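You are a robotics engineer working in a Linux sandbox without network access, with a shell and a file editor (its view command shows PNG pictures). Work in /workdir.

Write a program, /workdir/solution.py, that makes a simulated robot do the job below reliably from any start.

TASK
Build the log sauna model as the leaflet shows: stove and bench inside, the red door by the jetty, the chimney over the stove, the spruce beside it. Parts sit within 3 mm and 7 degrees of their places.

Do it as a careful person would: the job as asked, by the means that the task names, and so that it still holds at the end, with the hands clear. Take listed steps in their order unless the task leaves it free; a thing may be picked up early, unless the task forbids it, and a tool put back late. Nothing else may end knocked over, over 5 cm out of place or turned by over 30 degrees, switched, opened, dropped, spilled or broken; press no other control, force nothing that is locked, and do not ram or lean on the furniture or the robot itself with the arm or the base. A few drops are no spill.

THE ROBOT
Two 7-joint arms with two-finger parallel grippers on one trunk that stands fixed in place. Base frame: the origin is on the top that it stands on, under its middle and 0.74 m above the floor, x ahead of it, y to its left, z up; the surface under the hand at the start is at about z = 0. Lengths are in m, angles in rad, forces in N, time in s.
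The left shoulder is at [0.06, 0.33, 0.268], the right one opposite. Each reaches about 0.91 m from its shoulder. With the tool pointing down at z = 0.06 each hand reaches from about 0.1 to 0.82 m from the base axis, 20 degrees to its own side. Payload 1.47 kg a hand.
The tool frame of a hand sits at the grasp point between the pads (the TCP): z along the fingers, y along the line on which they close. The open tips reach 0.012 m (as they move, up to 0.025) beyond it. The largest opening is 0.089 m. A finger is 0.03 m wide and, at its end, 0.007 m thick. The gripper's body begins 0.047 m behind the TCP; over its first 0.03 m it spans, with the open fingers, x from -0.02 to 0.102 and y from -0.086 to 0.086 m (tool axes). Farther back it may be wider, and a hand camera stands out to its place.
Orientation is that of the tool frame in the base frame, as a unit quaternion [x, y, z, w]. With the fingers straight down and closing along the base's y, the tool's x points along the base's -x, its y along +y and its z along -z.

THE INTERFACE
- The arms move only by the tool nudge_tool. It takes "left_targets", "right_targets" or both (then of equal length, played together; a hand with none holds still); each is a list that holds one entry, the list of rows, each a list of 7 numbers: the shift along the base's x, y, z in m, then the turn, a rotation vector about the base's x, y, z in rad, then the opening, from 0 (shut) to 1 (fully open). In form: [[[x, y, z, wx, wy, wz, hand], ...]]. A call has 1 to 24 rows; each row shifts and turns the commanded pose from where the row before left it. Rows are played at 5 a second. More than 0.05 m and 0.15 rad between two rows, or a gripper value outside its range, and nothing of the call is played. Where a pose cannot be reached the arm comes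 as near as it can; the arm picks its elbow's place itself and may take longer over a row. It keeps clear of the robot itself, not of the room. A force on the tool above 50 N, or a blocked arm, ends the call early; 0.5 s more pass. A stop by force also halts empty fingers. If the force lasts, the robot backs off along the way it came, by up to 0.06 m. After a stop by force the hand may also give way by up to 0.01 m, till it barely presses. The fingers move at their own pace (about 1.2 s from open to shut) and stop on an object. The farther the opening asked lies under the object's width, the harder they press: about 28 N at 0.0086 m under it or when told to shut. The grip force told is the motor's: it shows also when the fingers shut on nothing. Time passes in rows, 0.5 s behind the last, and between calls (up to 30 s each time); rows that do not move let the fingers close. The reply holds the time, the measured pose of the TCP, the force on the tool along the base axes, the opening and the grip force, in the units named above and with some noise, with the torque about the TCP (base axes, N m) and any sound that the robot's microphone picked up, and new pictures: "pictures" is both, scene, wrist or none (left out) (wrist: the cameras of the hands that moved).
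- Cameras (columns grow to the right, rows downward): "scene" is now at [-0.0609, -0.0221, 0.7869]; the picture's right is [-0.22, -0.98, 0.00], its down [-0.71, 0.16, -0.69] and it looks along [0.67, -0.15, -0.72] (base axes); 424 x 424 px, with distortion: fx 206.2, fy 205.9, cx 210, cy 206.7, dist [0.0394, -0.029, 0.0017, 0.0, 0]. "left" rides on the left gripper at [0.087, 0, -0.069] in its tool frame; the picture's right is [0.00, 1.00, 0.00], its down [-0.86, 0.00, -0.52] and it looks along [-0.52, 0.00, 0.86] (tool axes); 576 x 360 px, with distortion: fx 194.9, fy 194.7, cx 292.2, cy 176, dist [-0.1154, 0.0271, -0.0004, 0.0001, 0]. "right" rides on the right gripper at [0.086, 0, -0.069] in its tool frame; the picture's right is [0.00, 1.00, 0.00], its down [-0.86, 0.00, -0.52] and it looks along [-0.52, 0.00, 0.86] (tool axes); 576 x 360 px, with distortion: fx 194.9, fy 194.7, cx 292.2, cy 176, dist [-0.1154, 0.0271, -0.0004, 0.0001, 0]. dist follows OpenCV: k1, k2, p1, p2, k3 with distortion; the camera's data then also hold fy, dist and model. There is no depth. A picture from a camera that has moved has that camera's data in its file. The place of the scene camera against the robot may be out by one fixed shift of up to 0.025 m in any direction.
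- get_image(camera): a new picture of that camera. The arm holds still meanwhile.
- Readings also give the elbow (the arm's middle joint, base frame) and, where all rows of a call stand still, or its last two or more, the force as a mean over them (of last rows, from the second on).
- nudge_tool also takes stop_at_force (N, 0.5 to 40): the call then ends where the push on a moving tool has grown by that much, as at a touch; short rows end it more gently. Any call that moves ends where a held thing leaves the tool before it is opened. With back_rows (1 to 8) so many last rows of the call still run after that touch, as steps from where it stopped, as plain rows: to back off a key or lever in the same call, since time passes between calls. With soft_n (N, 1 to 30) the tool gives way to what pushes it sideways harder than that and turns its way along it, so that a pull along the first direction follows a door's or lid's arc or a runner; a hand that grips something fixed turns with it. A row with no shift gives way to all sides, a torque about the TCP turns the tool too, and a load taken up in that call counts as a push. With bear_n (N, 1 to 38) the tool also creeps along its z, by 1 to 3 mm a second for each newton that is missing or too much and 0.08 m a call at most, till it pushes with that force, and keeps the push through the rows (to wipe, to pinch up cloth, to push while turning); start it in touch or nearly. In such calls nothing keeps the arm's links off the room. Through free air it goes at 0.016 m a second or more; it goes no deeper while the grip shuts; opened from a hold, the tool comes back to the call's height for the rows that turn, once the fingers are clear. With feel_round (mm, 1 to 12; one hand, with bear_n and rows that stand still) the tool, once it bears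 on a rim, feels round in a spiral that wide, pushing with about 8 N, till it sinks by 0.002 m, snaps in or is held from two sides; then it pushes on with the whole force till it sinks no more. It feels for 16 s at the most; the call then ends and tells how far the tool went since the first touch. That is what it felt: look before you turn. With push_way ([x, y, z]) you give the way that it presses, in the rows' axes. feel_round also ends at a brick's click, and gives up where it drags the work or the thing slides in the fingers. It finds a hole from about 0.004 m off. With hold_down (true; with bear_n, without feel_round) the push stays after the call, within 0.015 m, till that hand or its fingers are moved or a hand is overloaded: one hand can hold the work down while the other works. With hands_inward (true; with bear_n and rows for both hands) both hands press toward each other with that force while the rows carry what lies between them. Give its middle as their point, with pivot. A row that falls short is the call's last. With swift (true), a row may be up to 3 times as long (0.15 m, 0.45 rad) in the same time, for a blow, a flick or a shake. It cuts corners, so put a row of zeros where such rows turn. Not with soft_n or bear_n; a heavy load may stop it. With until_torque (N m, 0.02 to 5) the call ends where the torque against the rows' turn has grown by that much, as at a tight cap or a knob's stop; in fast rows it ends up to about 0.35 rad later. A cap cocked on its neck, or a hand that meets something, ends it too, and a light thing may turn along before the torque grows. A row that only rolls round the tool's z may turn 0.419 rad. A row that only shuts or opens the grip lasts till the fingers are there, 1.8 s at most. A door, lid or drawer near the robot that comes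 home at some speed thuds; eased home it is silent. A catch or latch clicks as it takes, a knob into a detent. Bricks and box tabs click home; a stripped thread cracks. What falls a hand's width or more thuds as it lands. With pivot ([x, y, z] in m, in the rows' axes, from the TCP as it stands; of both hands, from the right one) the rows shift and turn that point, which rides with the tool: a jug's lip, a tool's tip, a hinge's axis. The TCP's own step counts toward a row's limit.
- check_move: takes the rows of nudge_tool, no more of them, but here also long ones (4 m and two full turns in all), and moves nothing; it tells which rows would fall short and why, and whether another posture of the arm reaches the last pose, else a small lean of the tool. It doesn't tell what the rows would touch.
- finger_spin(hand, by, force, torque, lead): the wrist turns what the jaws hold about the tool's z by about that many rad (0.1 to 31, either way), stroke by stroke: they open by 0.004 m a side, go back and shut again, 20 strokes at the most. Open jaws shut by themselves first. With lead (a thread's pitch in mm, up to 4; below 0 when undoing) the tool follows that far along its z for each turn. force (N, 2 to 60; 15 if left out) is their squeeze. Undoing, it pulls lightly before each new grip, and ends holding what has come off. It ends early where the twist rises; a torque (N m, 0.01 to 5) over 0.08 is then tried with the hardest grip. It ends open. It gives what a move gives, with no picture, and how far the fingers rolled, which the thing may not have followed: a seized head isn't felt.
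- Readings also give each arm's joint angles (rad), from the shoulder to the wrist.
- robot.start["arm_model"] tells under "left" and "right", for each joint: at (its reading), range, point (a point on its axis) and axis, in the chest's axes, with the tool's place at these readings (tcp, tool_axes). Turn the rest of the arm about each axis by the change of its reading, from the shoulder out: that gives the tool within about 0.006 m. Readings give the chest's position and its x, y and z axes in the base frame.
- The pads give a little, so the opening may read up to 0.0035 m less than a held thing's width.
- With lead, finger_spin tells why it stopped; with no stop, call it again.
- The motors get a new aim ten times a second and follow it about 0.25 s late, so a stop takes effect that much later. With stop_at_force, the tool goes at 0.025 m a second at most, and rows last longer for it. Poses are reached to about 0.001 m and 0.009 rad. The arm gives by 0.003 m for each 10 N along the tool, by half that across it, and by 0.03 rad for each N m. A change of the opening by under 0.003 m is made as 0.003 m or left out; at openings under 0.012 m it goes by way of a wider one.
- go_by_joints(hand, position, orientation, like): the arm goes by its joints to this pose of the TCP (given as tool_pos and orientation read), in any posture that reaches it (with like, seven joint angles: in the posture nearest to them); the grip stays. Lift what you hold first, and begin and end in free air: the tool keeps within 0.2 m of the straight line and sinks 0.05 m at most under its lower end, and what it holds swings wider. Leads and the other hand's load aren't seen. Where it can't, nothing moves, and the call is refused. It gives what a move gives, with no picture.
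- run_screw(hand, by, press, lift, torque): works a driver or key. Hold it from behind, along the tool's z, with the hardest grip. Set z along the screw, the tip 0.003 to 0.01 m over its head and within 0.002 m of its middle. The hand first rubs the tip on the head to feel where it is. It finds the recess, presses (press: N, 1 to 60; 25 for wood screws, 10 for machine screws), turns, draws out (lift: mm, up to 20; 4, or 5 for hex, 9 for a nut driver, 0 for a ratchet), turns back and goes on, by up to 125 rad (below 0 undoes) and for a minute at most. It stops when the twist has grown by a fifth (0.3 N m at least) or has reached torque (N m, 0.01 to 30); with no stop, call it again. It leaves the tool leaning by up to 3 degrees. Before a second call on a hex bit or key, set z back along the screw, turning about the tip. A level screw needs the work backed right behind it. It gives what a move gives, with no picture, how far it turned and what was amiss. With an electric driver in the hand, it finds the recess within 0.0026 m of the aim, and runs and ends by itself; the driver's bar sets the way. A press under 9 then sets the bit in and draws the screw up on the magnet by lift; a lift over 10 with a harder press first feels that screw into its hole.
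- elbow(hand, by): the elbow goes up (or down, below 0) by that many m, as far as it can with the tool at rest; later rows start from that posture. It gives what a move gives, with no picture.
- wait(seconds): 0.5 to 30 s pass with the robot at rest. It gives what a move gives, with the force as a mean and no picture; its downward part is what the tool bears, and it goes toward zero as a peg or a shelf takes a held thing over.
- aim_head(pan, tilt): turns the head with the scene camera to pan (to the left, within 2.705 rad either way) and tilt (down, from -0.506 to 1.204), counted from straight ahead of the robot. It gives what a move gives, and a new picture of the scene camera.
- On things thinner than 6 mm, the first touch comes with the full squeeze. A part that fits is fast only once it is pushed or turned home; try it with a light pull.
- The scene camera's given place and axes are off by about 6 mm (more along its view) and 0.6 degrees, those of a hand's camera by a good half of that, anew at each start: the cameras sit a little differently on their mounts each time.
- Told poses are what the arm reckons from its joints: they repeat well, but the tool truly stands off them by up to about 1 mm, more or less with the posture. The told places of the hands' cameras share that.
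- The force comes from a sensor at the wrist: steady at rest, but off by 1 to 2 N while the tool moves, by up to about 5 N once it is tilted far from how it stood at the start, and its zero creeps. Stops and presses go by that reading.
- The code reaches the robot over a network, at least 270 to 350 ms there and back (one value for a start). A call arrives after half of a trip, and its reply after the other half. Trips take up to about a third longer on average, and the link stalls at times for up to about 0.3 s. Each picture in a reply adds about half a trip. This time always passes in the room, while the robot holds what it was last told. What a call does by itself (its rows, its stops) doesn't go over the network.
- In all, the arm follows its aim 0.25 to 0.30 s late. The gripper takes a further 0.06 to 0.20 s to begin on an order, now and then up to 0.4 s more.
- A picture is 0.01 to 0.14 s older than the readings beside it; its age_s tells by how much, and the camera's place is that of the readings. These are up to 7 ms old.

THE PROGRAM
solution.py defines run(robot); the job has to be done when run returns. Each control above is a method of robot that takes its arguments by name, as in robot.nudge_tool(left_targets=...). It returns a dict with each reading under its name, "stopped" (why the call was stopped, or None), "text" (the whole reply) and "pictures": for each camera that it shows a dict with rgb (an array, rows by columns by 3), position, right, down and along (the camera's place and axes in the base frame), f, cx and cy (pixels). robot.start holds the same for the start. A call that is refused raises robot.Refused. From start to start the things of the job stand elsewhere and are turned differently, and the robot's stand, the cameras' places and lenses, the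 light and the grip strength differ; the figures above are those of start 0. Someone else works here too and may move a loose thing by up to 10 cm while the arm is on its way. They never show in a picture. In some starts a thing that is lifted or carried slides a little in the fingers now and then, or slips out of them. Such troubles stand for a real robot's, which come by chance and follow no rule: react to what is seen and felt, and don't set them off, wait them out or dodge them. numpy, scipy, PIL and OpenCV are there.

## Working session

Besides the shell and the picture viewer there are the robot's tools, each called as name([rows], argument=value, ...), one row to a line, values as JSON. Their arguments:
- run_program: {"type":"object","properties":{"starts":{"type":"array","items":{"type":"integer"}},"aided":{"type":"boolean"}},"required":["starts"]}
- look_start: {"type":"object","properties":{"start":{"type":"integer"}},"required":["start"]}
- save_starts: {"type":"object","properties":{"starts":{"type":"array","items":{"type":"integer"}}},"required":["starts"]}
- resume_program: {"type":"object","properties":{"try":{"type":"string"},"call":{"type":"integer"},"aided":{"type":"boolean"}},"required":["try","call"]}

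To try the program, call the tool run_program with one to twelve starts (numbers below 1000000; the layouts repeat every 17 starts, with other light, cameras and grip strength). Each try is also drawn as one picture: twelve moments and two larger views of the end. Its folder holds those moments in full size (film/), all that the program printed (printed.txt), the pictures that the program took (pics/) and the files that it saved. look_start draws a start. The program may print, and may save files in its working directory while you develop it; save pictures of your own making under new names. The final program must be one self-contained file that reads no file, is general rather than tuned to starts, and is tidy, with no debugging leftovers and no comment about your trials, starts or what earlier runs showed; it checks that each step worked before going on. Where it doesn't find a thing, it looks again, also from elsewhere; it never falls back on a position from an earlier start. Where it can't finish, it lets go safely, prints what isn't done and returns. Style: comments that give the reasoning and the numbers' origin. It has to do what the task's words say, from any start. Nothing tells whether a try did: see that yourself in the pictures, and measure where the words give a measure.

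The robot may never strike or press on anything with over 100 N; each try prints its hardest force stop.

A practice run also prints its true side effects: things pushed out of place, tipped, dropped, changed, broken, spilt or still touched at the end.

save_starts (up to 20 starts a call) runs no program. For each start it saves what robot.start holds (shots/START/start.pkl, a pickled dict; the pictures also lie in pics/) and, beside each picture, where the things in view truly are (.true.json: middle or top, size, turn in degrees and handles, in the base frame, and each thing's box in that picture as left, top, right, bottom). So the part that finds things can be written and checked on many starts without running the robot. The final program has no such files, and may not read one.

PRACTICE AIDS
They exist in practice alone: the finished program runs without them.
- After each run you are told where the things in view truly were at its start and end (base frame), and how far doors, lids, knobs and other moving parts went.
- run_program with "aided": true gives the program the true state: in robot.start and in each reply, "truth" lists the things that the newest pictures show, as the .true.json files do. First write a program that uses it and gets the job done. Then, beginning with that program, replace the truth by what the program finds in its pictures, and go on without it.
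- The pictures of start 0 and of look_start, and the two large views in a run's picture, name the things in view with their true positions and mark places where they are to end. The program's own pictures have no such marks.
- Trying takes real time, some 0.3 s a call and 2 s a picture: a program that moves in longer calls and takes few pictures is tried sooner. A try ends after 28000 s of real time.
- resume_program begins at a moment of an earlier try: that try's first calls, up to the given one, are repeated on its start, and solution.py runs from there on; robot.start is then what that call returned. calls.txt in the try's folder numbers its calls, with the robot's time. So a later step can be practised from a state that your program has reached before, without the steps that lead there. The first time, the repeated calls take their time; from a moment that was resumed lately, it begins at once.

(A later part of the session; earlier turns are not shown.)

```bash
cd /workdir; cat src/20_parts.py; cat src/30_reach.py
```

```text
# ---------------------------------------------------------------------------
# The kit. Sizes in mm, measured by fitting these solids to close pictures.
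# ---------------------------------------------------------------------------

CABIN_X, CABIN_Y = -22, 18      # middle of the cabin on the plinth; the water lies toward -y
END_WALL, SIDE_WALL = 62, 42    # from that middle to the walls, and so to the logs' notches
NOTCH = 7.6                     # half a notch; a log is 14 wide
LOG_HEIGHT = 19.6
LAWN, SOCKET_FLOOR = 20, 12     # heights on the plinth
STOVE_AT, BENCH_AT, SPRUCE_AT = (13, 18), (-55, 18), (92, 30)
COLLAR_X = 35                   # from the roof's middle to the chimney's collar
TRAY_HEIGHT = 9 * MM


def runs_between_notches(half_length, notch_at):
    return ((-half_length, -notch_at - NOTCH), (-notch_at + NOTCH, notch_at - NOTCH),
            (notch_at + NOTCH, half_length))


def log_shape(half_length, notch_at, door=False):
    top = LOG_HEIGHT / 2
    section = [(sy * y, sz * z) for sy in (1, -1) for sz in (1, -1) for y, z in ((7, top - 2), (5, top))]
    solids = [prism(section, a, b, "wood") for a, b in runs_between_notches(half_length, notch_at)]
    solids += [box(x - NOTCH, x + NOTCH, -7, 7, -4.4, 4.4, "wood") for x in (-notch_at, notch_at)]
    if door:
        solids += [box(-15, 15, 5.6 * s, 8 * s, -9.2, 9.2, "red") for s in (1, -1)]
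    return Shape(solids)


def gable_shape():
    solids = [prism([(-60, 4.8), (60, 4.8), (60, 7), (0, 43), (-60, 7)], -7, 7, "wood", axis=1)]
    solids += [box(a, b, -7, 7, 0, 4.8, "wood") for a, b in runs_between_notches(60, SIDE_WALL)]
    return Shape(solids + [box(-7, 7, -7.15, 7.15, 14, 28, "glass")])


def roof_shape():
    def on_slope(x0, x1, y0, y1):
        return prism([(y, z) for y in (y0, y1) for z in (47.7 - 0.6 * abs(y), 59.6)], x0, x1, "slate")

    a, b, c, d = COLLAR_X + np.array([-13.4, -9.3, 9.3, 13.4])
    solids = [prism([(0, 43), (72 * s, 0), (74.3 * s, 3.12), (0, 47.7)], -85, 85, "slate") for s in (1, -1)]
    solids += [on_slope(-85, a, -6, 6), on_slope(d, 85, -6, 6), on_slope(a, b, -9.3, 9.3),
               on_slope(c, d, -9.3, 9.3), on_slope(a, d, 9.3, 13.4), on_slope(a, d, -13.4, -9.3)]
    # The beam underneath drops between the gables and so sets the roof's place.
    return Shape(solids + [box(-54.4, 54.4, -4, 4, 29, 41, "wood")], 3 * MM)


def block_with_lead_in(x, y, height, colour):
    """A block whose foot is chamfered to find its socket."""
    levels = ((1, 0), (0, 1), (0, height))
    return Solid([(sx * (x - c), sy * (y - c), z) for sx in (1, -1) for sy in (1, -1) for c, z in levels], colour)


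def stove_shape():
    stones = [cone(3.6, 3.0, 30.7, 35, "stone", 10, 4 * sx, 4 * sy) for sx in (1, -1) for sy in (1, -1)]
    return Shape([block_with_lead_in(11, 11, 30.7, "iron")] + stones, 1.5 * MM)


def bench_shape():
    return Shape([block_with_lead_in(13, 22, 19, "pale"), box(-13, 0.7, -22, 22, 19, 31.7, "pale")], 1.5 * MM)


def chimney_shape():
    return Shape([block_with_lead_in(9, 9, 37.8, "brick"), box(-10, 10, -10, 10, 37.8, 40.4, "stone"),
                  box(-4.5, 4.5, -4.5, 4.5, 40.4, 40.6, "iron")], 1.5 * MM)


def spruce_shape():
    tiers = ((14.7, 13.5, 16, 28.6), (12.5, 10.7, 28.6, 40), (9.7, 7.8, 40, 53), (6.8, 4.5, 53, 66.7))
    return Shape([block_with_lead_in(10, 10, 8, "grass"), cone(4, 4, 8, 16, "bark", 12)]
                 + [cone(*tier, "fir") for tier in tiers], 1.5 * MM)


def plinth_shape():
    def layer(x0, x1, y0, y1, holes, colour):
        solids = []
        for a, b, c, d in holes:
            solids += [box(*xy, SOCKET_FLOOR, LAWN, colour) for xy in ((x0, a, y0, y1), (a, b, y0, c), (a, b, d, y1))]
            x0 = b
        return solids + [box(x0, x1, y0, y1, SOCKET_FLOOR, LAWN, colour)]

    def socket(at, x, y):
        return at[0] - x, at[0] + x, at[1] - y, at[1] + y

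    floor = (CABIN_X - END_WALL, CABIN_X + END_WALL, CABIN_Y - 49, CABIN_Y + 49)
    solids = [box(-115, 115, -90, 90, 2, SOCKET_FLOOR, "red"), box(-115, 115, -90, -62, SOCKET_FLOOR, 20.2, "water"),
              box(-56, 12, -51.5, -34, LAWN, 22.7, "wood"), box(-33, -11, -88.3, -51.5, LAWN, 22.4, "wood"),
              box(-50, 50, -50, 50, -0.6, 2, "red")]
    solids += layer(-115, 115, -62, 90, [floor, socket(SPRUCE_AT, 10.4, 10.4)], "grass")
    solids += layer(*floor, [socket(BENCH_AT, 13.4, 22.4), socket(STOVE_AT, 11.4, 11.4)], "pale")
    for x in floor[:2]:
        section = [(x + s * w, z) for s in (1, -1) for w, z in ((7, LAWN), (7, 27.8), (5, 29.9))]
        solids += [prism(section, CABIN_Y + a, CABIN_Y + b, "wood", axis=1)
                   for a, b in runs_between_notches(60, SIDE_WALL)]
        solids += [box(x - 7, x + 7, y - NOTCH, y + NOTCH, LAWN, 24, "wood")
                   for y in (CABIN_Y - SIDE_WALL, CABIN_Y + SIDE_WALL)]
    return Shape(solids, 3 * MM)


def tray_shape(x, y):
    """A board with a felt on it."""
    return Shape([box(-x, x, -y, y, 0, 8.4, "pale"), box(4 - x, x - 4, 4 - y, y - 4, 8.4, 8.7, "felt")], 5 * MM)


LEAFLET_FACE = pose(rotation=turn(y=-30 * DEG))    # an A3 board that leans back, from its lower edge's middle


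def leaflet_shape():
    def sheet(back, front, left, right, low, high, colour):
        return Solid(apply(LEAFLET_FACE, box(back, front, left, right, low, high, colour).corners) / MM, colour)

    gussets = [prism([(-5, 0), (-160, 0), (-120, 200)], y - 3, y + 3, "white", axis=1) for y in (-140, 140)]
    return Shape([sheet(-4, 0, -211, 211, 3, 300, "white"), sheet(0, 0.2, 112, 175, 28, 83, "iron"),
                  box(-165, -2, -211, 211, 0, 3, "white")] + gussets, 4 * MM)


def leaflet_marks():
    """Points on the leaflet's twelve pictures, on the paper between them and on its dark plan view."""
    def spots(across, up, reach):
        return apply(LEAFLET_FACE, MM * np.array([(0, a + i, b + j) for a in across for b in up
                                                  for i, j in circle(reach, 3)]))

    rows = (50, 125, 215)
    return {"white": spots((-203, -102, 0, 102, 203), rows, 3), "print": spots((-152, -51, 51, 152), rows, 10),
            "iron": spots((128, 143, 158), (42, 55, 68), 5)}


class Kind:
    """A sort of thing: its shape, the turns that leave it alike, the sides that it can lie on
    (as the way down in its own frame, upright first) and the lines along which jaws may close on it."""

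    def __init__(self, name, shape, symmetries, downs, grip_axes=()):
        self.name, self.shape = name, shape
        self.symmetries = pose(rotation=[turn()] + list(symmetries))
        self.downs = unit(np.array(downs, float))
        self.grip_axes = unit(np.array(grip_axes, float).reshape(-1, 3))
        self.is_part = len(grip_axes) > 0

    def resting(self, down, x, y, yaw, ground):
        """Pose(s) of the thing lying on that side with its middle over (x, y)."""
        lying = turn_onto(down, -UP)
        height = -((self.shape.corners - self.shape.middle) @ lying[2]).min()
        middle = np.stack(np.broadcast_arrays(x, y, ground + height), -1)
        return pose(middle, turn(z=yaw) @ lying) @ pose(-self.shape.middle)


X, Y, Z = np.eye(3)
HALF_TURNS = [turn(*np.pi * axis) for axis in (X, Y, Z)]
QUARTER_TURNS = [turn(z=k * np.pi / 2) for k in (1, 2, 3)]
ROUND_ABOUT = [np.array([np.cos(a), np.sin(a), 0]) for a in np.arange(8) * np.pi / 8]

PLINTH = Kind("plinth", plinth_shape(), [], [-Z])
NARROW_TRAY = Kind("narrow tray", tray_shape(153, 97), HALF_TURNS[2:], [-Z])
WIDE_TRAY = Kind("wide tray", tray_shape(148.5, 160), HALF_TURNS[2:], [-Z])
TRAYS = (NARROW_TRAY, WIDE_TRAY)
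LEAFLET = Kind("leaflet", leaflet_shape(), [], [-Z])
DOOR_LOG = Kind("door log", log_shape(80, END_WALL, door=True), HALF_TURNS, [-Z, Y], [Y, Z])
LONG_LOG = Kind("long log", log_shape(80, END_WALL), HALF_TURNS, [-Z, Y], [Y, Z])
SHORT_LOG = Kind("short log", log_shape(60, SIDE_WALL), HALF_TURNS, [-Z, Y], [Y, Z])
GABLE = Kind("gable", gable_shape(), HALF_TURNS[2:], [-Z, Y, (0.6, 0, 1)], [Y, Z])
ROOF = Kind("roof", roof_shape(), [], [-Z], [Y])
STOVE = Kind("stove", stove_shape(), QUARTER_TURNS, [-Z, X, Z], [X, Y, Z])
BENCH = Kind("bench", bench_shape(), [], [-Z, -X, X, Y, -Y, (1, 0, 1), Z], [X, Y, Z])
CHIMNEY = Kind("chimney", chimney_shape(), QUARTER_TURNS, [-Z, (1, 0, -0.027), Z], [X, Y, Z])
# A fallen spruce rests on its crown, tip down by 11 degrees, at any roll.
SPRUCE = Kind("spruce", spruce_shape(), QUARTER_TURNS, [-Z] + [a + 0.2 * Z for a in ROUND_ABOUT[:4]], ROUND_ABOUT)


def building_steps():
    """The leaflet's steps in their order: (kind, its place on the plinth)."""
    def at(x, y, z, yaw=0.0):
        return pose(np.array([x, y, z]) * MM, turn(z=yaw))

    steps = [(BENCH, at(*BENCH_AT, SOCKET_FLOOR)), (STOVE, at(*STOVE_AT, SOCKET_FLOOR))]
    for course in range(3):
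        # Side walls start on the lawn, end walls on the sills, half a log higher.
        z = LAWN + (course + 0.5) * LOG_HEIGHT
        steps += [(DOOR_LOG, at(CABIN_X, CABIN_Y - SIDE_WALL, z)), (LONG_LOG, at(CABIN_X, CABIN_Y + SIDE_WALL, z))]
        kind, z = (SHORT_LOG, z + 10) if course < 2 else (GABLE, z + 10 - LOG_HEIGHT / 2)
        steps += [(kind, at(CABIN_X + side * END_WALL, CABIN_Y, z, np.pi / 2)) for side in (-1, 1)]
    return steps + [(ROOF, at(CABIN_X, CABIN_Y, z)), (SPRUCE, at(*SPRUCE_AT, SOCKET_FLOOR)),
                    (CHIMNEY, at(CABIN_X + COLLAR_X, CABIN_Y, z + 47.7))]


# ---------------------------------------------------------------------------
# The hand, in its tool frame
# ---------------------------------------------------------------------------

FULL_OPENING = 0.0887
CAMERA_MOUNT = pose([0.0867, 0, -0.069], turn(-0.4254, -0.4256, 1.5282))    # as the robot tells it


def fingertip(opening):
    """How far the tips reach past the TCP. Each finger swings on 55 mm links, which gives
    the stated 12 mm when open and 25 mm when nearly shut."""
    return np.sqrt(0.055 ** 2 - (opening / 2 - 0.009) ** 2) - 0.030


@functools.cache
def _hand_shape(opening_mm):
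    def link(a, b, radius, half_width):
        return prism(circle(radius, 8, *a) + circle(radius, 8, *b), -half_width, half_width, "finger")

    y, tip = opening_mm / 2, fingertip(opening_mm * MM) / MM
    root, joint = np.array([35, -91]), np.array([y + 26, tip - 61])
    way = (joint - root) / 55
    knuckle = root + 38 * way + 19 * np.array([way[1], -way[0]])
    solids = []
    for s in (1, -1):
        side = np.array([s, 1])
        inner = (joint + (-15, 15)) * side
        solids += [box(-16, 16, s * y, s * (y + 7), tip - 40, tip, "pad"),
                   box(-8, 8, s * (y + 7), s * (y + 14), tip - 45, tip - 11, "pad"),
                   link(inner, joint * side, 7.5, 8), link(joint * side, knuckle * side, 7.5, 7),
                   link(knuckle * side, root * side, 7.5, 7), link(inner, (20 * s, -76), 6.5, 15)]
    solids += [prism([(-22, -53), (22, -53), (36, -150), (-36, -150)], -48, 48, "body", axis=1),
               box(-54, -25, -18, 18, -122, -78, "body"), cone(42, 42, -200, -150, "body", 8),
               prism([(80, -58), (105, -72), (92, -96), (30, -135), (25, -120), (68, -75)], -16, 16, "camera", axis=1)]
    return Shape(solids)


def hand_shape(opening):
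    return _hand_shape(round(opening / MM))


@functools.cache
def _hand_points(opening_mm):
    solids = _hand_shape(opening_mm).solids
    pads = Shape([solid for solid in solids if solid.colour == "pad"]).skin(6 * MM)
    rest = Shape([solid for solid in solids if solid.colour != "pad"]).skin(14 * MM)
    return pads.astype(np.float32), rest.astype(np.float32)


def hand_points(opening):
    """Points on the fingers' ends, and points on the rest of the hand."""
    return _hand_points(round(opening / MM))


# ---------------------------------------------------------------------------
# Reach and room
# ---------------------------------------------------------------------------

class Chain:
    """One arm's kinematics, from the model that the robot gives of itself."""

    def __init__(self, start, side):
        model = start["arm_model"][side]
        chest = pose(start["chest position"], np.transpose(start["chest axes"]))
        self.at = np.array(model["at"])
        self.points = apply(chest, model["point"])
        self.axes = unit(np.array(model["axis"]) @ chest[:3, :3].T)
        self.tool = chest @ pose(model["tcp"], Rotation.from_matrix(np.transpose(model["tool_axes"])).as_matrix())
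        self.shoulder = self.points[0]
        # Plans stay off the joints' ends, where the arm swings its elbow down to go on,
        # and off the straight elbow (0.4 rad), where it cannot follow a row.
        self.low, self.high = np.array(model["range"]).T + [[0.3], [-0.3]]
        self.low[3] = 0.6

    def forward(self, joints):
        """Tool poses, and each joint's point and axis, for a stack of postures."""
        rotation, shift, points, axes = np.eye(3)[None], np.zeros((len(joints), 3)), [], []
        for point, axis, angle in zip(self.points, self.axes, (joints - self.at).T[..., None, None]):
            points.append(rotation @ point + shift)
            axes.append(np.broadcast_to(rotation @ axis, shift.shape))
            cross = np.cross(np.eye(3), axis)
            rotation = rotation @ (np.eye(3) + np.sin(angle) * cross + (1 - np.cos(angle)) * (cross @ cross))
            shift = points[-1] - rotation @ point
        return pose(shift, rotation) @ self.tool, np.stack(points, 1), np.stack(axes, 1)

    def solve(self, tools, seed=None):
        """Postures with the elbow at its highest (third joint at 0) and whether they reach the poses."""
        joints = self.rough_postures(tools) if seed is None else np.array(seed, float)
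        joints[:, 2] = 0
        busy = np.arange(len(tools))
        for _ in range(25):
            reached, points, axes = self.forward(joints[busy])
            error = twist_between(reached, tools[busy]) * [1, 1, 1, 0.3, 0.3, 0.3]
            jacobian = np.concatenate([np.cross(axes, reached[:, None, :3, 3] - points), 0.3 * axes], 2)
            jacobian[:, 2] = 0
            damped = jacobian.transpose(0, 2, 1) @ jacobian + 1e-4 * np.eye(6)
            step = (jacobian @ np.linalg.solve(damped, error[..., None]))[..., 0]
            joints[busy] += step / np.maximum(1, np.abs(step).max(1, keepdims=True) / 0.5)
            joints[:, 3] = np.maximum(joints[:, 3], 0.5)
            busy = busy[length(error) > 0.5 * MM]
            if not len(busy):
                break
        joints[:, 6] = (joints[:, 6] + np.pi) % (2 * np.pi) - np.pi
        reaches = ((joints > self.low) & (joints < self.high)).all(1)
        reaches[busy] = False
        return joints, reaches

    def rough_postures(self, tools):
        """A half-bent arm that faces each pose's wrist, with the hand rolled to suit."""
        way = apply(tools, [[0, 0, -0.25]])[:, 0] - self.shoulder
        joints = np.tile([0, 0.3, 0, 1.6, 0, 1.2, 0], (len(tools), 1))
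        joints[:, 0] = self.axes[0, 2] * np.arctan2(way[:, 1], way[:, 0])
        roll = Rotation.from_matrix((inverse(self.forward(joints)[0]) @ tools)[:, :3, :3]).as_quat()
        sense = np.sign(self.axes[6] @ self.tool[:3, 2])
        joints[:, 6] = sense * 2 * np.arctan(roll[:, 2] / (roll[:, 3] + 1e-12))
        return joints

    def spine(self, joints):
        """Points along the middle of the arm's tubes, which are about LINK_RADIUS thick."""
        tools, points, axes = self.forward(joints)
        shoulder, upper, elbow, wrist, flange = (points[:, j] for j in (0, 2, 3, 4, 6))
        # The upper arm leaves the shoulder on the right-hand side and bends back to the middle.
        side = shoulder - 0.065 * axes[:, 1]
        bend = side + 0.12 * unit(upper - shoulder)
        corner = wrist + axes[:, 4] * ((elbow - wrist) * axes[:, 4]).sum(1, keepdims=True)
        lines = ((shoulder, upper), (side, bend), (elbow, corner), (corner, wrist), (wrist, flange))
        return np.concatenate([np.linspace(a, b, n, axis=1) for (a, b), n in zip(lines, (12, 5, 3, 9, 4))], 1)


LINK_RADIUS = 0.05
LINK_UNDERSIDE = LINK_RADIUS * np.array([(*p, -np.sqrt(1 - r * r)) for r, n in ((0, 1), (0.6, 6), (0.95, 8))
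                                         for p in circle(r, n)])


class Relief:
    """A height map of the table and what stands on it, with cells of 1 mm. A pose that is free
    in such a map can also be reached from straight above, which is how the hands come and go."""

    def __init__(self, things, area=((0.1, 0.85), (-1.2, 1.0)), floor=0.0):
        self.corner, self.floor = np.array(area)[:, 0], floor
        self.height = np.full(np.rint(np.ptp(area, axis=1) / MM).astype(int), floor, np.float32)
        self.widened = {0: self.height}
        for thing in things:
            self.add(thing)

    def add(self, thing):
        self.widened = {0: self.height}
        for solid in thing.shape.solids:
            self.add_solid(solid, thing.pose)

    def add_solid(self, solid, place):
        (i0, i1), (j0, j1) = ((cells.min(), cells.max() + 1) for cells in self.cells(apply(place, solid.corners)))
        x, y = np.ogrid[i0:i1, j0:j1]
        x, y = x * MM + self.corner[0], y * MM + self.corner[1]
        top, bottom = np.inf, -np.inf
        for a, b, c, d in solid.planes @ inverse(place):
            z = -(a * x + b * y + d) / (c + 1e-12)
            top, bottom = (np.minimum(top, z), bottom) if c + 1e-12 > 0 else (top, np.maximum(bottom, z))
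        window = self.height[i0:i1, j0:j1]
        np.maximum(window, np.where(top >= bottom, top, self.floor), out=window, casting="unsafe")

    def cells(self, points):
        return [((points[..., k] - corner) / MM + 0.5).clip(0, size - 1).astype(int)
                for k, (corner, size) in enumerate(zip(self.corner.tolist(), self.height.shape))]

    def under(self, points, margin=0):
        """The greatest height within so many mm of each point."""
        if margin not in self.widened:
            disc = cv2.getStructuringElement(cv2.MORPH_ELLIPSE if margin < 8 else cv2.MORPH_RECT, (2 * margin + 1,) * 2)
            self.widened[margin] = cv2.dilate(self.height, disc)
        i, j = self.cells(points)
        return self.widened[margin].ravel()[i * self.height.shape[1] + j]

    def headroom(self, points, margin):
        """For each set of points, how far it could sink with that margin to the sides."""
        return (points[..., 2] - self.under(points, margin)).min(-1)

    def let_down(self, shape, place, pivot):
        """The pose in which a thing comes to rest if its weight acts at the pivot: it may lean on a tray's edge."""
        for _ in range(3):
            points = apply(place, shape.skin(4 * MM))
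            centre = apply(place, shape.middle) + pivot
            lifts = np.c_[np.ones(len(points)), (points - centre)[:, :2]]
            lift, slope_x, slope_y = linprog([1, 0, 0], -lifts, points[:, 2] - self.under(points),
                                             bounds=[(None, None), (-0.15, 0.15), (-0.15, 0.15)]).x
            place = twisted(pose(centre), [0, 0, lift, slope_y, -slope_x, 0]) @ pose(-centre) @ place
        return place

    def arm_headroom(self, chain, joints, margin=4):
        points = chain.spine(joints)[:, :, None] + LINK_UNDERSIDE
        return self.headroom(points.reshape(len(joints), -1, 3), margin)
```

```bash
cd /workdir; cat src/40_camera.py src/45_fit.py; cat src/60_arm.py
```

```text
# ---------------------------------------------------------------------------
# Pictures
# ---------------------------------------------------------------------------

# Colours as measured on the parts against the table's white: ln(red / green), ln(green / blue) and the
# mean ln of the three, then their spreads. Shade changes the last one most.
COLOURS = {
    "wood": ((0.27, 0.4, -0.8), (0.08, 0.11, 0.55)), "pale": ((0.14, 0.23, -0.2), (0.05, 0.07, 0.35)),
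    "brick": ((0.56, 0.2, -1.2), (0.15, 0.12, 0.4)), "red": ((0.5, 0.0, -1.0), (0.15, 0.1, 0.4)),
    "grass": ((-0.18, 0.4, -0.7), (0.07, 0.12, 0.4)), "fir": ((-0.28, 0.25, -1.15), (0.1, 0.1, 0.35)),
    "water": ((-0.31, -0.17, -0.3), (0.1, 0.07, 0.3)), "slate": ((0.0, -0.04, -1.25), (0.05, 0.05, 0.23)),
    "iron": ((0.0, -0.01, -1.4), (0.06, 0.06, 0.28)), "stone": ((0.02, 0.01, -0.5), (0.04, 0.04, 0.3)),
    "bark": ((0.3, 0.3, -1.2), (0.2, 0.2, 0.5)), "glass": ((0.1, 0.15, -0.7), (0.2, 0.3, 0.6)),
    "white": ((0.01, 0.02, -0.05), (0.04, 0.05, 0.2)),
}


class Camera:
    """A hand camera's lens, and how it truly sits on its mount (found by calibration)."""

    def __init__(self, picture):
        self.height, self.width = picture["rgb"].shape[:2]
        self.focal = np.array([picture["f"], picture["fy"]])
        self.centre = np.array([picture["cx"], picture["cy"]])
        self.distortion = np.array(picture["dist"], float)
        self.correction = np.eye(4)
        self.white = None

    def balance(self, view):
        """Take the white from a wide picture of the table, which is the brightest large thing in it."""
        pixels = view.rgb[view.open_pixels]
        least = pixels.min(1)
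        self.white = np.median(pixels[least > np.percentile(least, 75)], 0)

    def project(self, points):
        """Pixels of points in the camera's frame; what lies beside or behind it lands off the picture."""
        k1, k2, p1, p2, _ = self.distortion.tolist()
        (fx, fy), (cx, cy) = self.focal.tolist(), self.centre.tolist()
        depth = np.maximum(points[..., 2], 1e-4)
        x, y = (points[..., 0] / depth).clip(-2.5, 2.5), (points[..., 1] / depth).clip(-2.5, 2.5)
        r2 = x * x + y * y
        scale = 1 + r2 * (k1 + k2 * r2) + 2 * p1 * y + 2 * p2 * x
        return np.stack([(x * scale + p2 * r2) * fx + cx, (y * scale + p1 * r2) * fy + cy], -1)

    def rays(self):
        """The line of sight of every pixel."""
        pixels = np.stack(np.meshgrid(np.arange(self.width), np.arange(self.height)), -1).astype(float)
        matrix = np.c_[np.diag([*self.focal, 0])[:, :2], [*self.centre, 1]]
        flat = cv2.undistortPointsIter(pixels.reshape(-1, 1, 2), matrix, self.distortion, None, None, (3, 40, 1e-4))
        return unit(np.dstack([flat.reshape(pixels.shape), np.ones(pixels.shape[:2])]))

    def past_the_hand(self, opening_mm, correction):
        """The pixels that look past the hand itself, less a rim of 3 pixels."""
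        eye = inverse(CAMERA_MOUNT @ np.frombuffer(correction).reshape(4, 4))
        hand = np.zeros((self.height, self.width), np.uint8)
        for solid in hand_shape(opening_mm * MM).solids:
            points = apply(eye, solid.corners)
            if solid.colour in ("pad", "finger"):
                cv2.fillConvexPoly(hand, cv2.convexHull(np.rint(self.project(points)).astype(np.int32)), 1)
        # The front edge of the gripper's body cuts off the foot of the picture.
        hand[int(self.project(apply(eye, [0.026, 0, -0.046]))[1]):] = 1
        return cv2.erode(1 - hand, np.ones((7, 7)), borderValue=0) > 0


class View:
    """One picture of a hand camera."""

    def __init__(self, camera, picture, opening):
        self.camera, self.opening = camera, opening
        self.rgb = picture["rgb"].astype(np.float32)
        axes = np.transpose([picture["right"], picture["down"], picture["along"]])
        self.told = pose(picture["position"], Rotation.from_matrix(axes).as_matrix())
        # The camera's told place agrees with the pictures better than the tool's told place does.
        self.tool = self.told @ inverse(CAMERA_MOUNT)

    @property
    def pose(self):
        return self.told @ self.camera.correction

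    def project(self, points):
        back = inverse(self.pose).astype(points.dtype)
        return self.camera.project(apply(back, points.reshape(-1, 3)).reshape(points.shape))

    def read(self, image, pixels):
        """An image's values at the nearest pixels; beyond the picture, those of its border."""
        column = (pixels[..., 0] + 0.5).clip(0, self.camera.width - 1).astype(int)
        row = (pixels[..., 1] + 0.5).clip(0, self.camera.height - 1).astype(int)
        return image.ravel()[row * self.camera.width + column]

    @functools.lru_cache(maxsize=60)
    def likeness(self, colour):
        """How like that colour each pixel is: near 1 within one spread, a half at two.
        Of the colours that are not listed it is only known that they are not white."""
        if colour not in COLOURS:
            return 1 - self.likeness("white")
        red, green, blue = cv2.split(np.log(cv2.GaussianBlur(self.rgb, (0, 0), 0.6) / self.camera.white + 0.03))
        measures = red - green, green - blue, (red + green + blue) / 3
        off = sum(((measure - usual) / spread) ** 2 for measure, usual, spread in zip(measures, *COLOURS[colour]))
        return 1 / (1 + (off / 4) ** 2)

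    @property
    def open_pixels(self):
        return self.camera.past_the_hand(round(self.opening / MM), self.camera.correction.round(4).tobytes())


# ---------------------------------------------------------------------------
# Exact poses from edges
# ---------------------------------------------------------------------------

class Thing:
    """Something on the table, or in a hand: its pose is then in that hand's tool frame."""

    def __init__(self, kind, place, held=False):
        self.kind, self.shape, self.pose, self.held = kind, kind.shape, place, held

    @property
    def middle(self):
        return apply(self.pose, self.shape.middle)

    def frame(self, view):
        """From the frame that the pose is given in to the camera's."""
        return inverse(view.pose) @ view.tool if self.held else inverse(view.pose)

    def seen_from(self, view):
        return self.frame(view) @ self.pose


def unhidden(view, points, things):
    """Which of the points (camera frame) are in the picture and behind neither the hand nor these things."""
    seen = view.read(view.open_pixels, view.camera.project(points))
    for thing in things:
        if seen.any():
            back = inverse(thing.seen_from(view))
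            seen[seen] = ~thing.shape.hides(apply(back, points[seen]), back[:3, 3])
    return seen


def visible_edges(view, thing, others):
    """Numbers of the thing's edge points that should show in the picture."""
    edges, place = thing.shape.edges, thing.seen_from(view)
    sight = inverse(place)[:3, 3] - edges.point
    front1, front2 = (sight * edges.n1).sum(1) > 0, (sight * edges.n2).sum(1) > 0
    chosen = np.flatnonzero(edges.sharp & (front1 | front2) | edges.convex & (front1 != front2))
    points = apply(place, edges.point[chosen] + 0.15 * MM * edges.outward[chosen])
    return chosen[unhidden(view, points, [thing] + [other for other in others if other is not thing])]


def nearest_edges(view, pixels, normals, reach):
    """How far along each normal the picture has an edge (the strongest near one), and a weight for it."""
    steps = np.arange(-reach - 1, reach + 1.01, 0.25)
    profile = 0
    for aside in (-1, 0, 1):
        where = pixels[:, None] + steps[:, None] * normals[:, None] + aside * (normals[:, None, ::-1] * [1, -1])
        profile = profile + cv2.remap(view.rgb, where.astype(np.float32), None, cv2.INTER_CUBIC) / 3
    slope, steps = length(profile[:, 6:] - profile[:, :-6]), steps[4:-4]
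    before, here, after = slope[:, :-2], slope[:, 1:-1], slope[:, 2:]
    merit = here * ((here >= after) & (here > before)) * np.exp(-(steps / reach) ** 2)
    best = np.arange(len(merit)), merit.argmax(1)
    between = 0.125 * (before - after)[best] / np.minimum((before - 2 * here + after)[best], -1e-6)
    # Grain and noise make slopes of up to about 6 grey levels.
    weight = np.clip((here[best] - 6) / 25, 0, 1) * (merit[best] > 0)
    return steps[best[1]] + np.clip(between, -0.25, 0.25), weight


def refine(doubts, views, others=(), camera=None, reaches=(4, 3, 2, 1.5, 1.5)):
    """Move things till their edges lie on those of the pictures (Gauss-Newton, from wide to narrow).

    doubts maps each thing to how far its present pose may be out (a twist's six standard deviations;
    None holds it fast). With camera, that camera's place on its mount is fitted too.
    Returns, for each thing, the share of its visible edges that the pictures bear out."""
    things = list(doubts)
    start = [thing.pose for thing in things]
    # The mount is stated to be off by a few mm and tenths of a degree.
    spread = [np.full(6, 1e-7) if d is None else d for d in doubts.values()] + [[5 * MM] * 3 + [0.01] * 3]
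    stiffness = 1 / np.concatenate(spread) ** 2
    others = things + [other for other in others if other not in doubts]
    for count, reach in enumerate(reaches):
        if count in (0, len(reaches) - 2):
            pairs = [(k, view, visible_edges(view, thing, others)) for k, thing in enumerate(things) for view in views]
        away = [twist_between(before, thing.pose) for before, thing in zip(start, things)]
        away.append(twist_between(np.eye(4), camera.correction) if camera else np.zeros(6))
        normal, right = np.diag(stiffness), -stiffness * np.concatenate(away)
        agreed, shown = np.zeros(len(things)), np.zeros(len(things))
        for k, view, chosen in pairs:
            if len(chosen) < 5:
                continue
            thing, project = things[k], view.camera.project
            place = thing.seen_from(view)
            points = apply(place, thing.shape.edges.point[chosen])
            pixels = project(points)
            gradient = (project(points[:, None] + 1e-5 * np.eye(3)) - pixels[:, None]) / 1e-5
            tangents = np.einsum("ni,nij->nj", thing.shape.edges.along[chosen] @ place[:3, :3].T, gradient)
            normals = unit(tangents[:, ::-1] * [1, -1])
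            offset, weight = nearest_edges(view, pixels, normals, reach)
            agreed[k] += (np.minimum(3 * weight, 1) * (np.abs(offset) < 1)).sum()
            shown[k] += len(chosen)
            # Points nearer than 2 pixels to each other tell no more than one would.
            weight *= np.minimum(length(tangents) * thing.shape.spacing / 2, 1) / (1 + (3 * offset / reach) ** 2)
            pull = np.einsum("nij,nj->ni", gradient, normals)
            turned = thing.frame(view)[:3, :3]
            jacobian = np.c_[pull @ turned, np.cross(points - place[:3, 3], pull) @ turned,
                             -pull, np.cross(pull, points)]
            jacobian[:, 6:] *= view.camera is camera
            unknowns = np.r_[6 * k:6 * k + 6, -6:0]
            normal[np.ix_(unknowns, unknowns)] += jacobian.T @ (jacobian * weight[:, None])
            right[unknowns] += jacobian.T @ (offset * weight)
        *steps, mount_step = np.linalg.solve(normal, right).reshape(-1, 6)
        for thing, step in zip(things, steps):
            thing.pose = twisted(thing.pose, step)
        if camera:
            camera.correction = camera.correction @ twisted(np.eye(4), mount_step)
    return dict(zip(things, agreed / np.maximum(shown, 1)))


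def doubt(across, up, lean, yaw):
    """Standard deviations of a pose, in mm and degrees."""
    return np.array([across * MM, across * MM, up * MM, lean * DEG, lean * DEG, yaw * DEG])


# ---------------------------------------------------------------------------
# Moving an arm
# ---------------------------------------------------------------------------

class Arm:
    def __init__(self, robot, side):
        self.robot, self.side = robot, side
        self.chain = Chain(robot.start, side)
        self.camera = Camera(robot.start["pictures"][side])
        self.offset = np.zeros(6)       # from the told tool pose to the one that the last picture implies
        self.asked_opening = FULL_OPENING
        self.load = None                # the Thing in the fingers; its pose is then in the tool's frame
        self.read(robot.start)

    def read(self, reply):
        self.told = pose(reply[self.side + "_tool_pos"],
                         Rotation.from_quat(reply[self.side + "_orientation"]).as_matrix())
        self.joints = np.array(reply[self.side + "_joint angles"])
        self.opening = reply[self.side + "_opening"]
        self.force = np.array(reply[self.side + "_force"])

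    @property
    def pose(self):
        return twisted(self.told, self.offset)

    def call(self, control, **arguments):
        try:
            reply = getattr(self.robot, control)(**arguments)
        except self.robot.Refused as refusal:
            raise Trouble(f"the robot refused a move: {refusal}") from refusal
        self.read(reply)
        return reply

    def play(self, twists, **options):
        rows = [[*map(float, twist), min(1.0, self.asked_opening / FULL_OPENING)] for twist in twists]
        return self.call("nudge_tool", **{self.side + "_targets": [rows]}, **options)

    def slide(self, goal, step=0.025, touch=None):
        """Go in a straight line. With touch (N) stop where the tool meets something, and tell if it did."""
        twist = twist_between(self.pose, goal)
        count = int(max(length(twist[:3]) / step, length(twist[3:]) / 0.1)) + 1
        # A last row at rest lets the arm catch up with its aim before it is read.
        rows = [twist / count] * count + [np.zeros(6)]
        for first in range(0, len(rows), 24):
            stopped = self.play(rows[first:first + 24], **({"stop_at_force": touch} if touch else {}))["stopped"]
            if stopped and not touch:
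                raise Trouble(stopped)
            if stopped:
                return True
        return False

    def open_to(self, opening):
        self.asked_opening = float(np.clip(opening, 0, FULL_OPENING))
        self.play([np.zeros(6)])

    def look(self):
        picture = self.play([np.zeros(6)], pictures="wrist")["pictures"][self.side]
        view = View(self.camera, picture, self.opening)
        self.offset = twist_between(self.told, view.tool)
        return view

    def outline(self):
        """Points on the hand and on what it holds, in the tool's frame."""
        points = np.vstack(hand_points(self.opening))
        return np.vstack([points, apply(self.load.pose, self.load.shape.skin(8 * MM))]) if self.load else points

    def travel(self, goal, relief):
        """Go by the joints, on the lowest way that is clear: it may begin with a rise and end with a descent."""
        for level in (0.0, 0.12, 0.16, 0.2, 0.25, 0.3, 0.36, 0.42):
            ends = np.array([self.pose, goal])
            rises = np.maximum(level - ends[:, 2, 3], 0)
            ends[:, 2, 3] += rises
            joints, reaches = self.chain.solve(ends)
            # The arm may stand in another posture than the planned ones, but rises much as they would.
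            joints[0] = self.joints + (joints[0] - self.chain.solve(self.pose[None])[0][0])
            way = np.linspace(*joints, 40)
            links = relief.arm_headroom(self.chain, way)
            # 20 mm all round, since the robot's own path and goal posture differ a little from these.
            if (reaches[1] and links.min() > min(links[0], links[-1], 0) - 5 * MM
                    and relief.headroom(apply(self.chain.forward(way)[0], self.outline()), 20).min() > 20 * MM):
                break
        else:
            raise Trouble("no clear way for the arm")
        if rises[0]:
            self.slide(ends[0])
        stopped = self.call("go_by_joints", hand=self.side, position=ends[1, :3, 3].tolist(), like=joints[1].tolist(),
                            orientation=Rotation.from_matrix(ends[1, :3, :3]).as_quat().tolist())["stopped"]
        if stopped:
            raise Trouble(stopped)
        if rises[1]:
            self.slide(goal)
```

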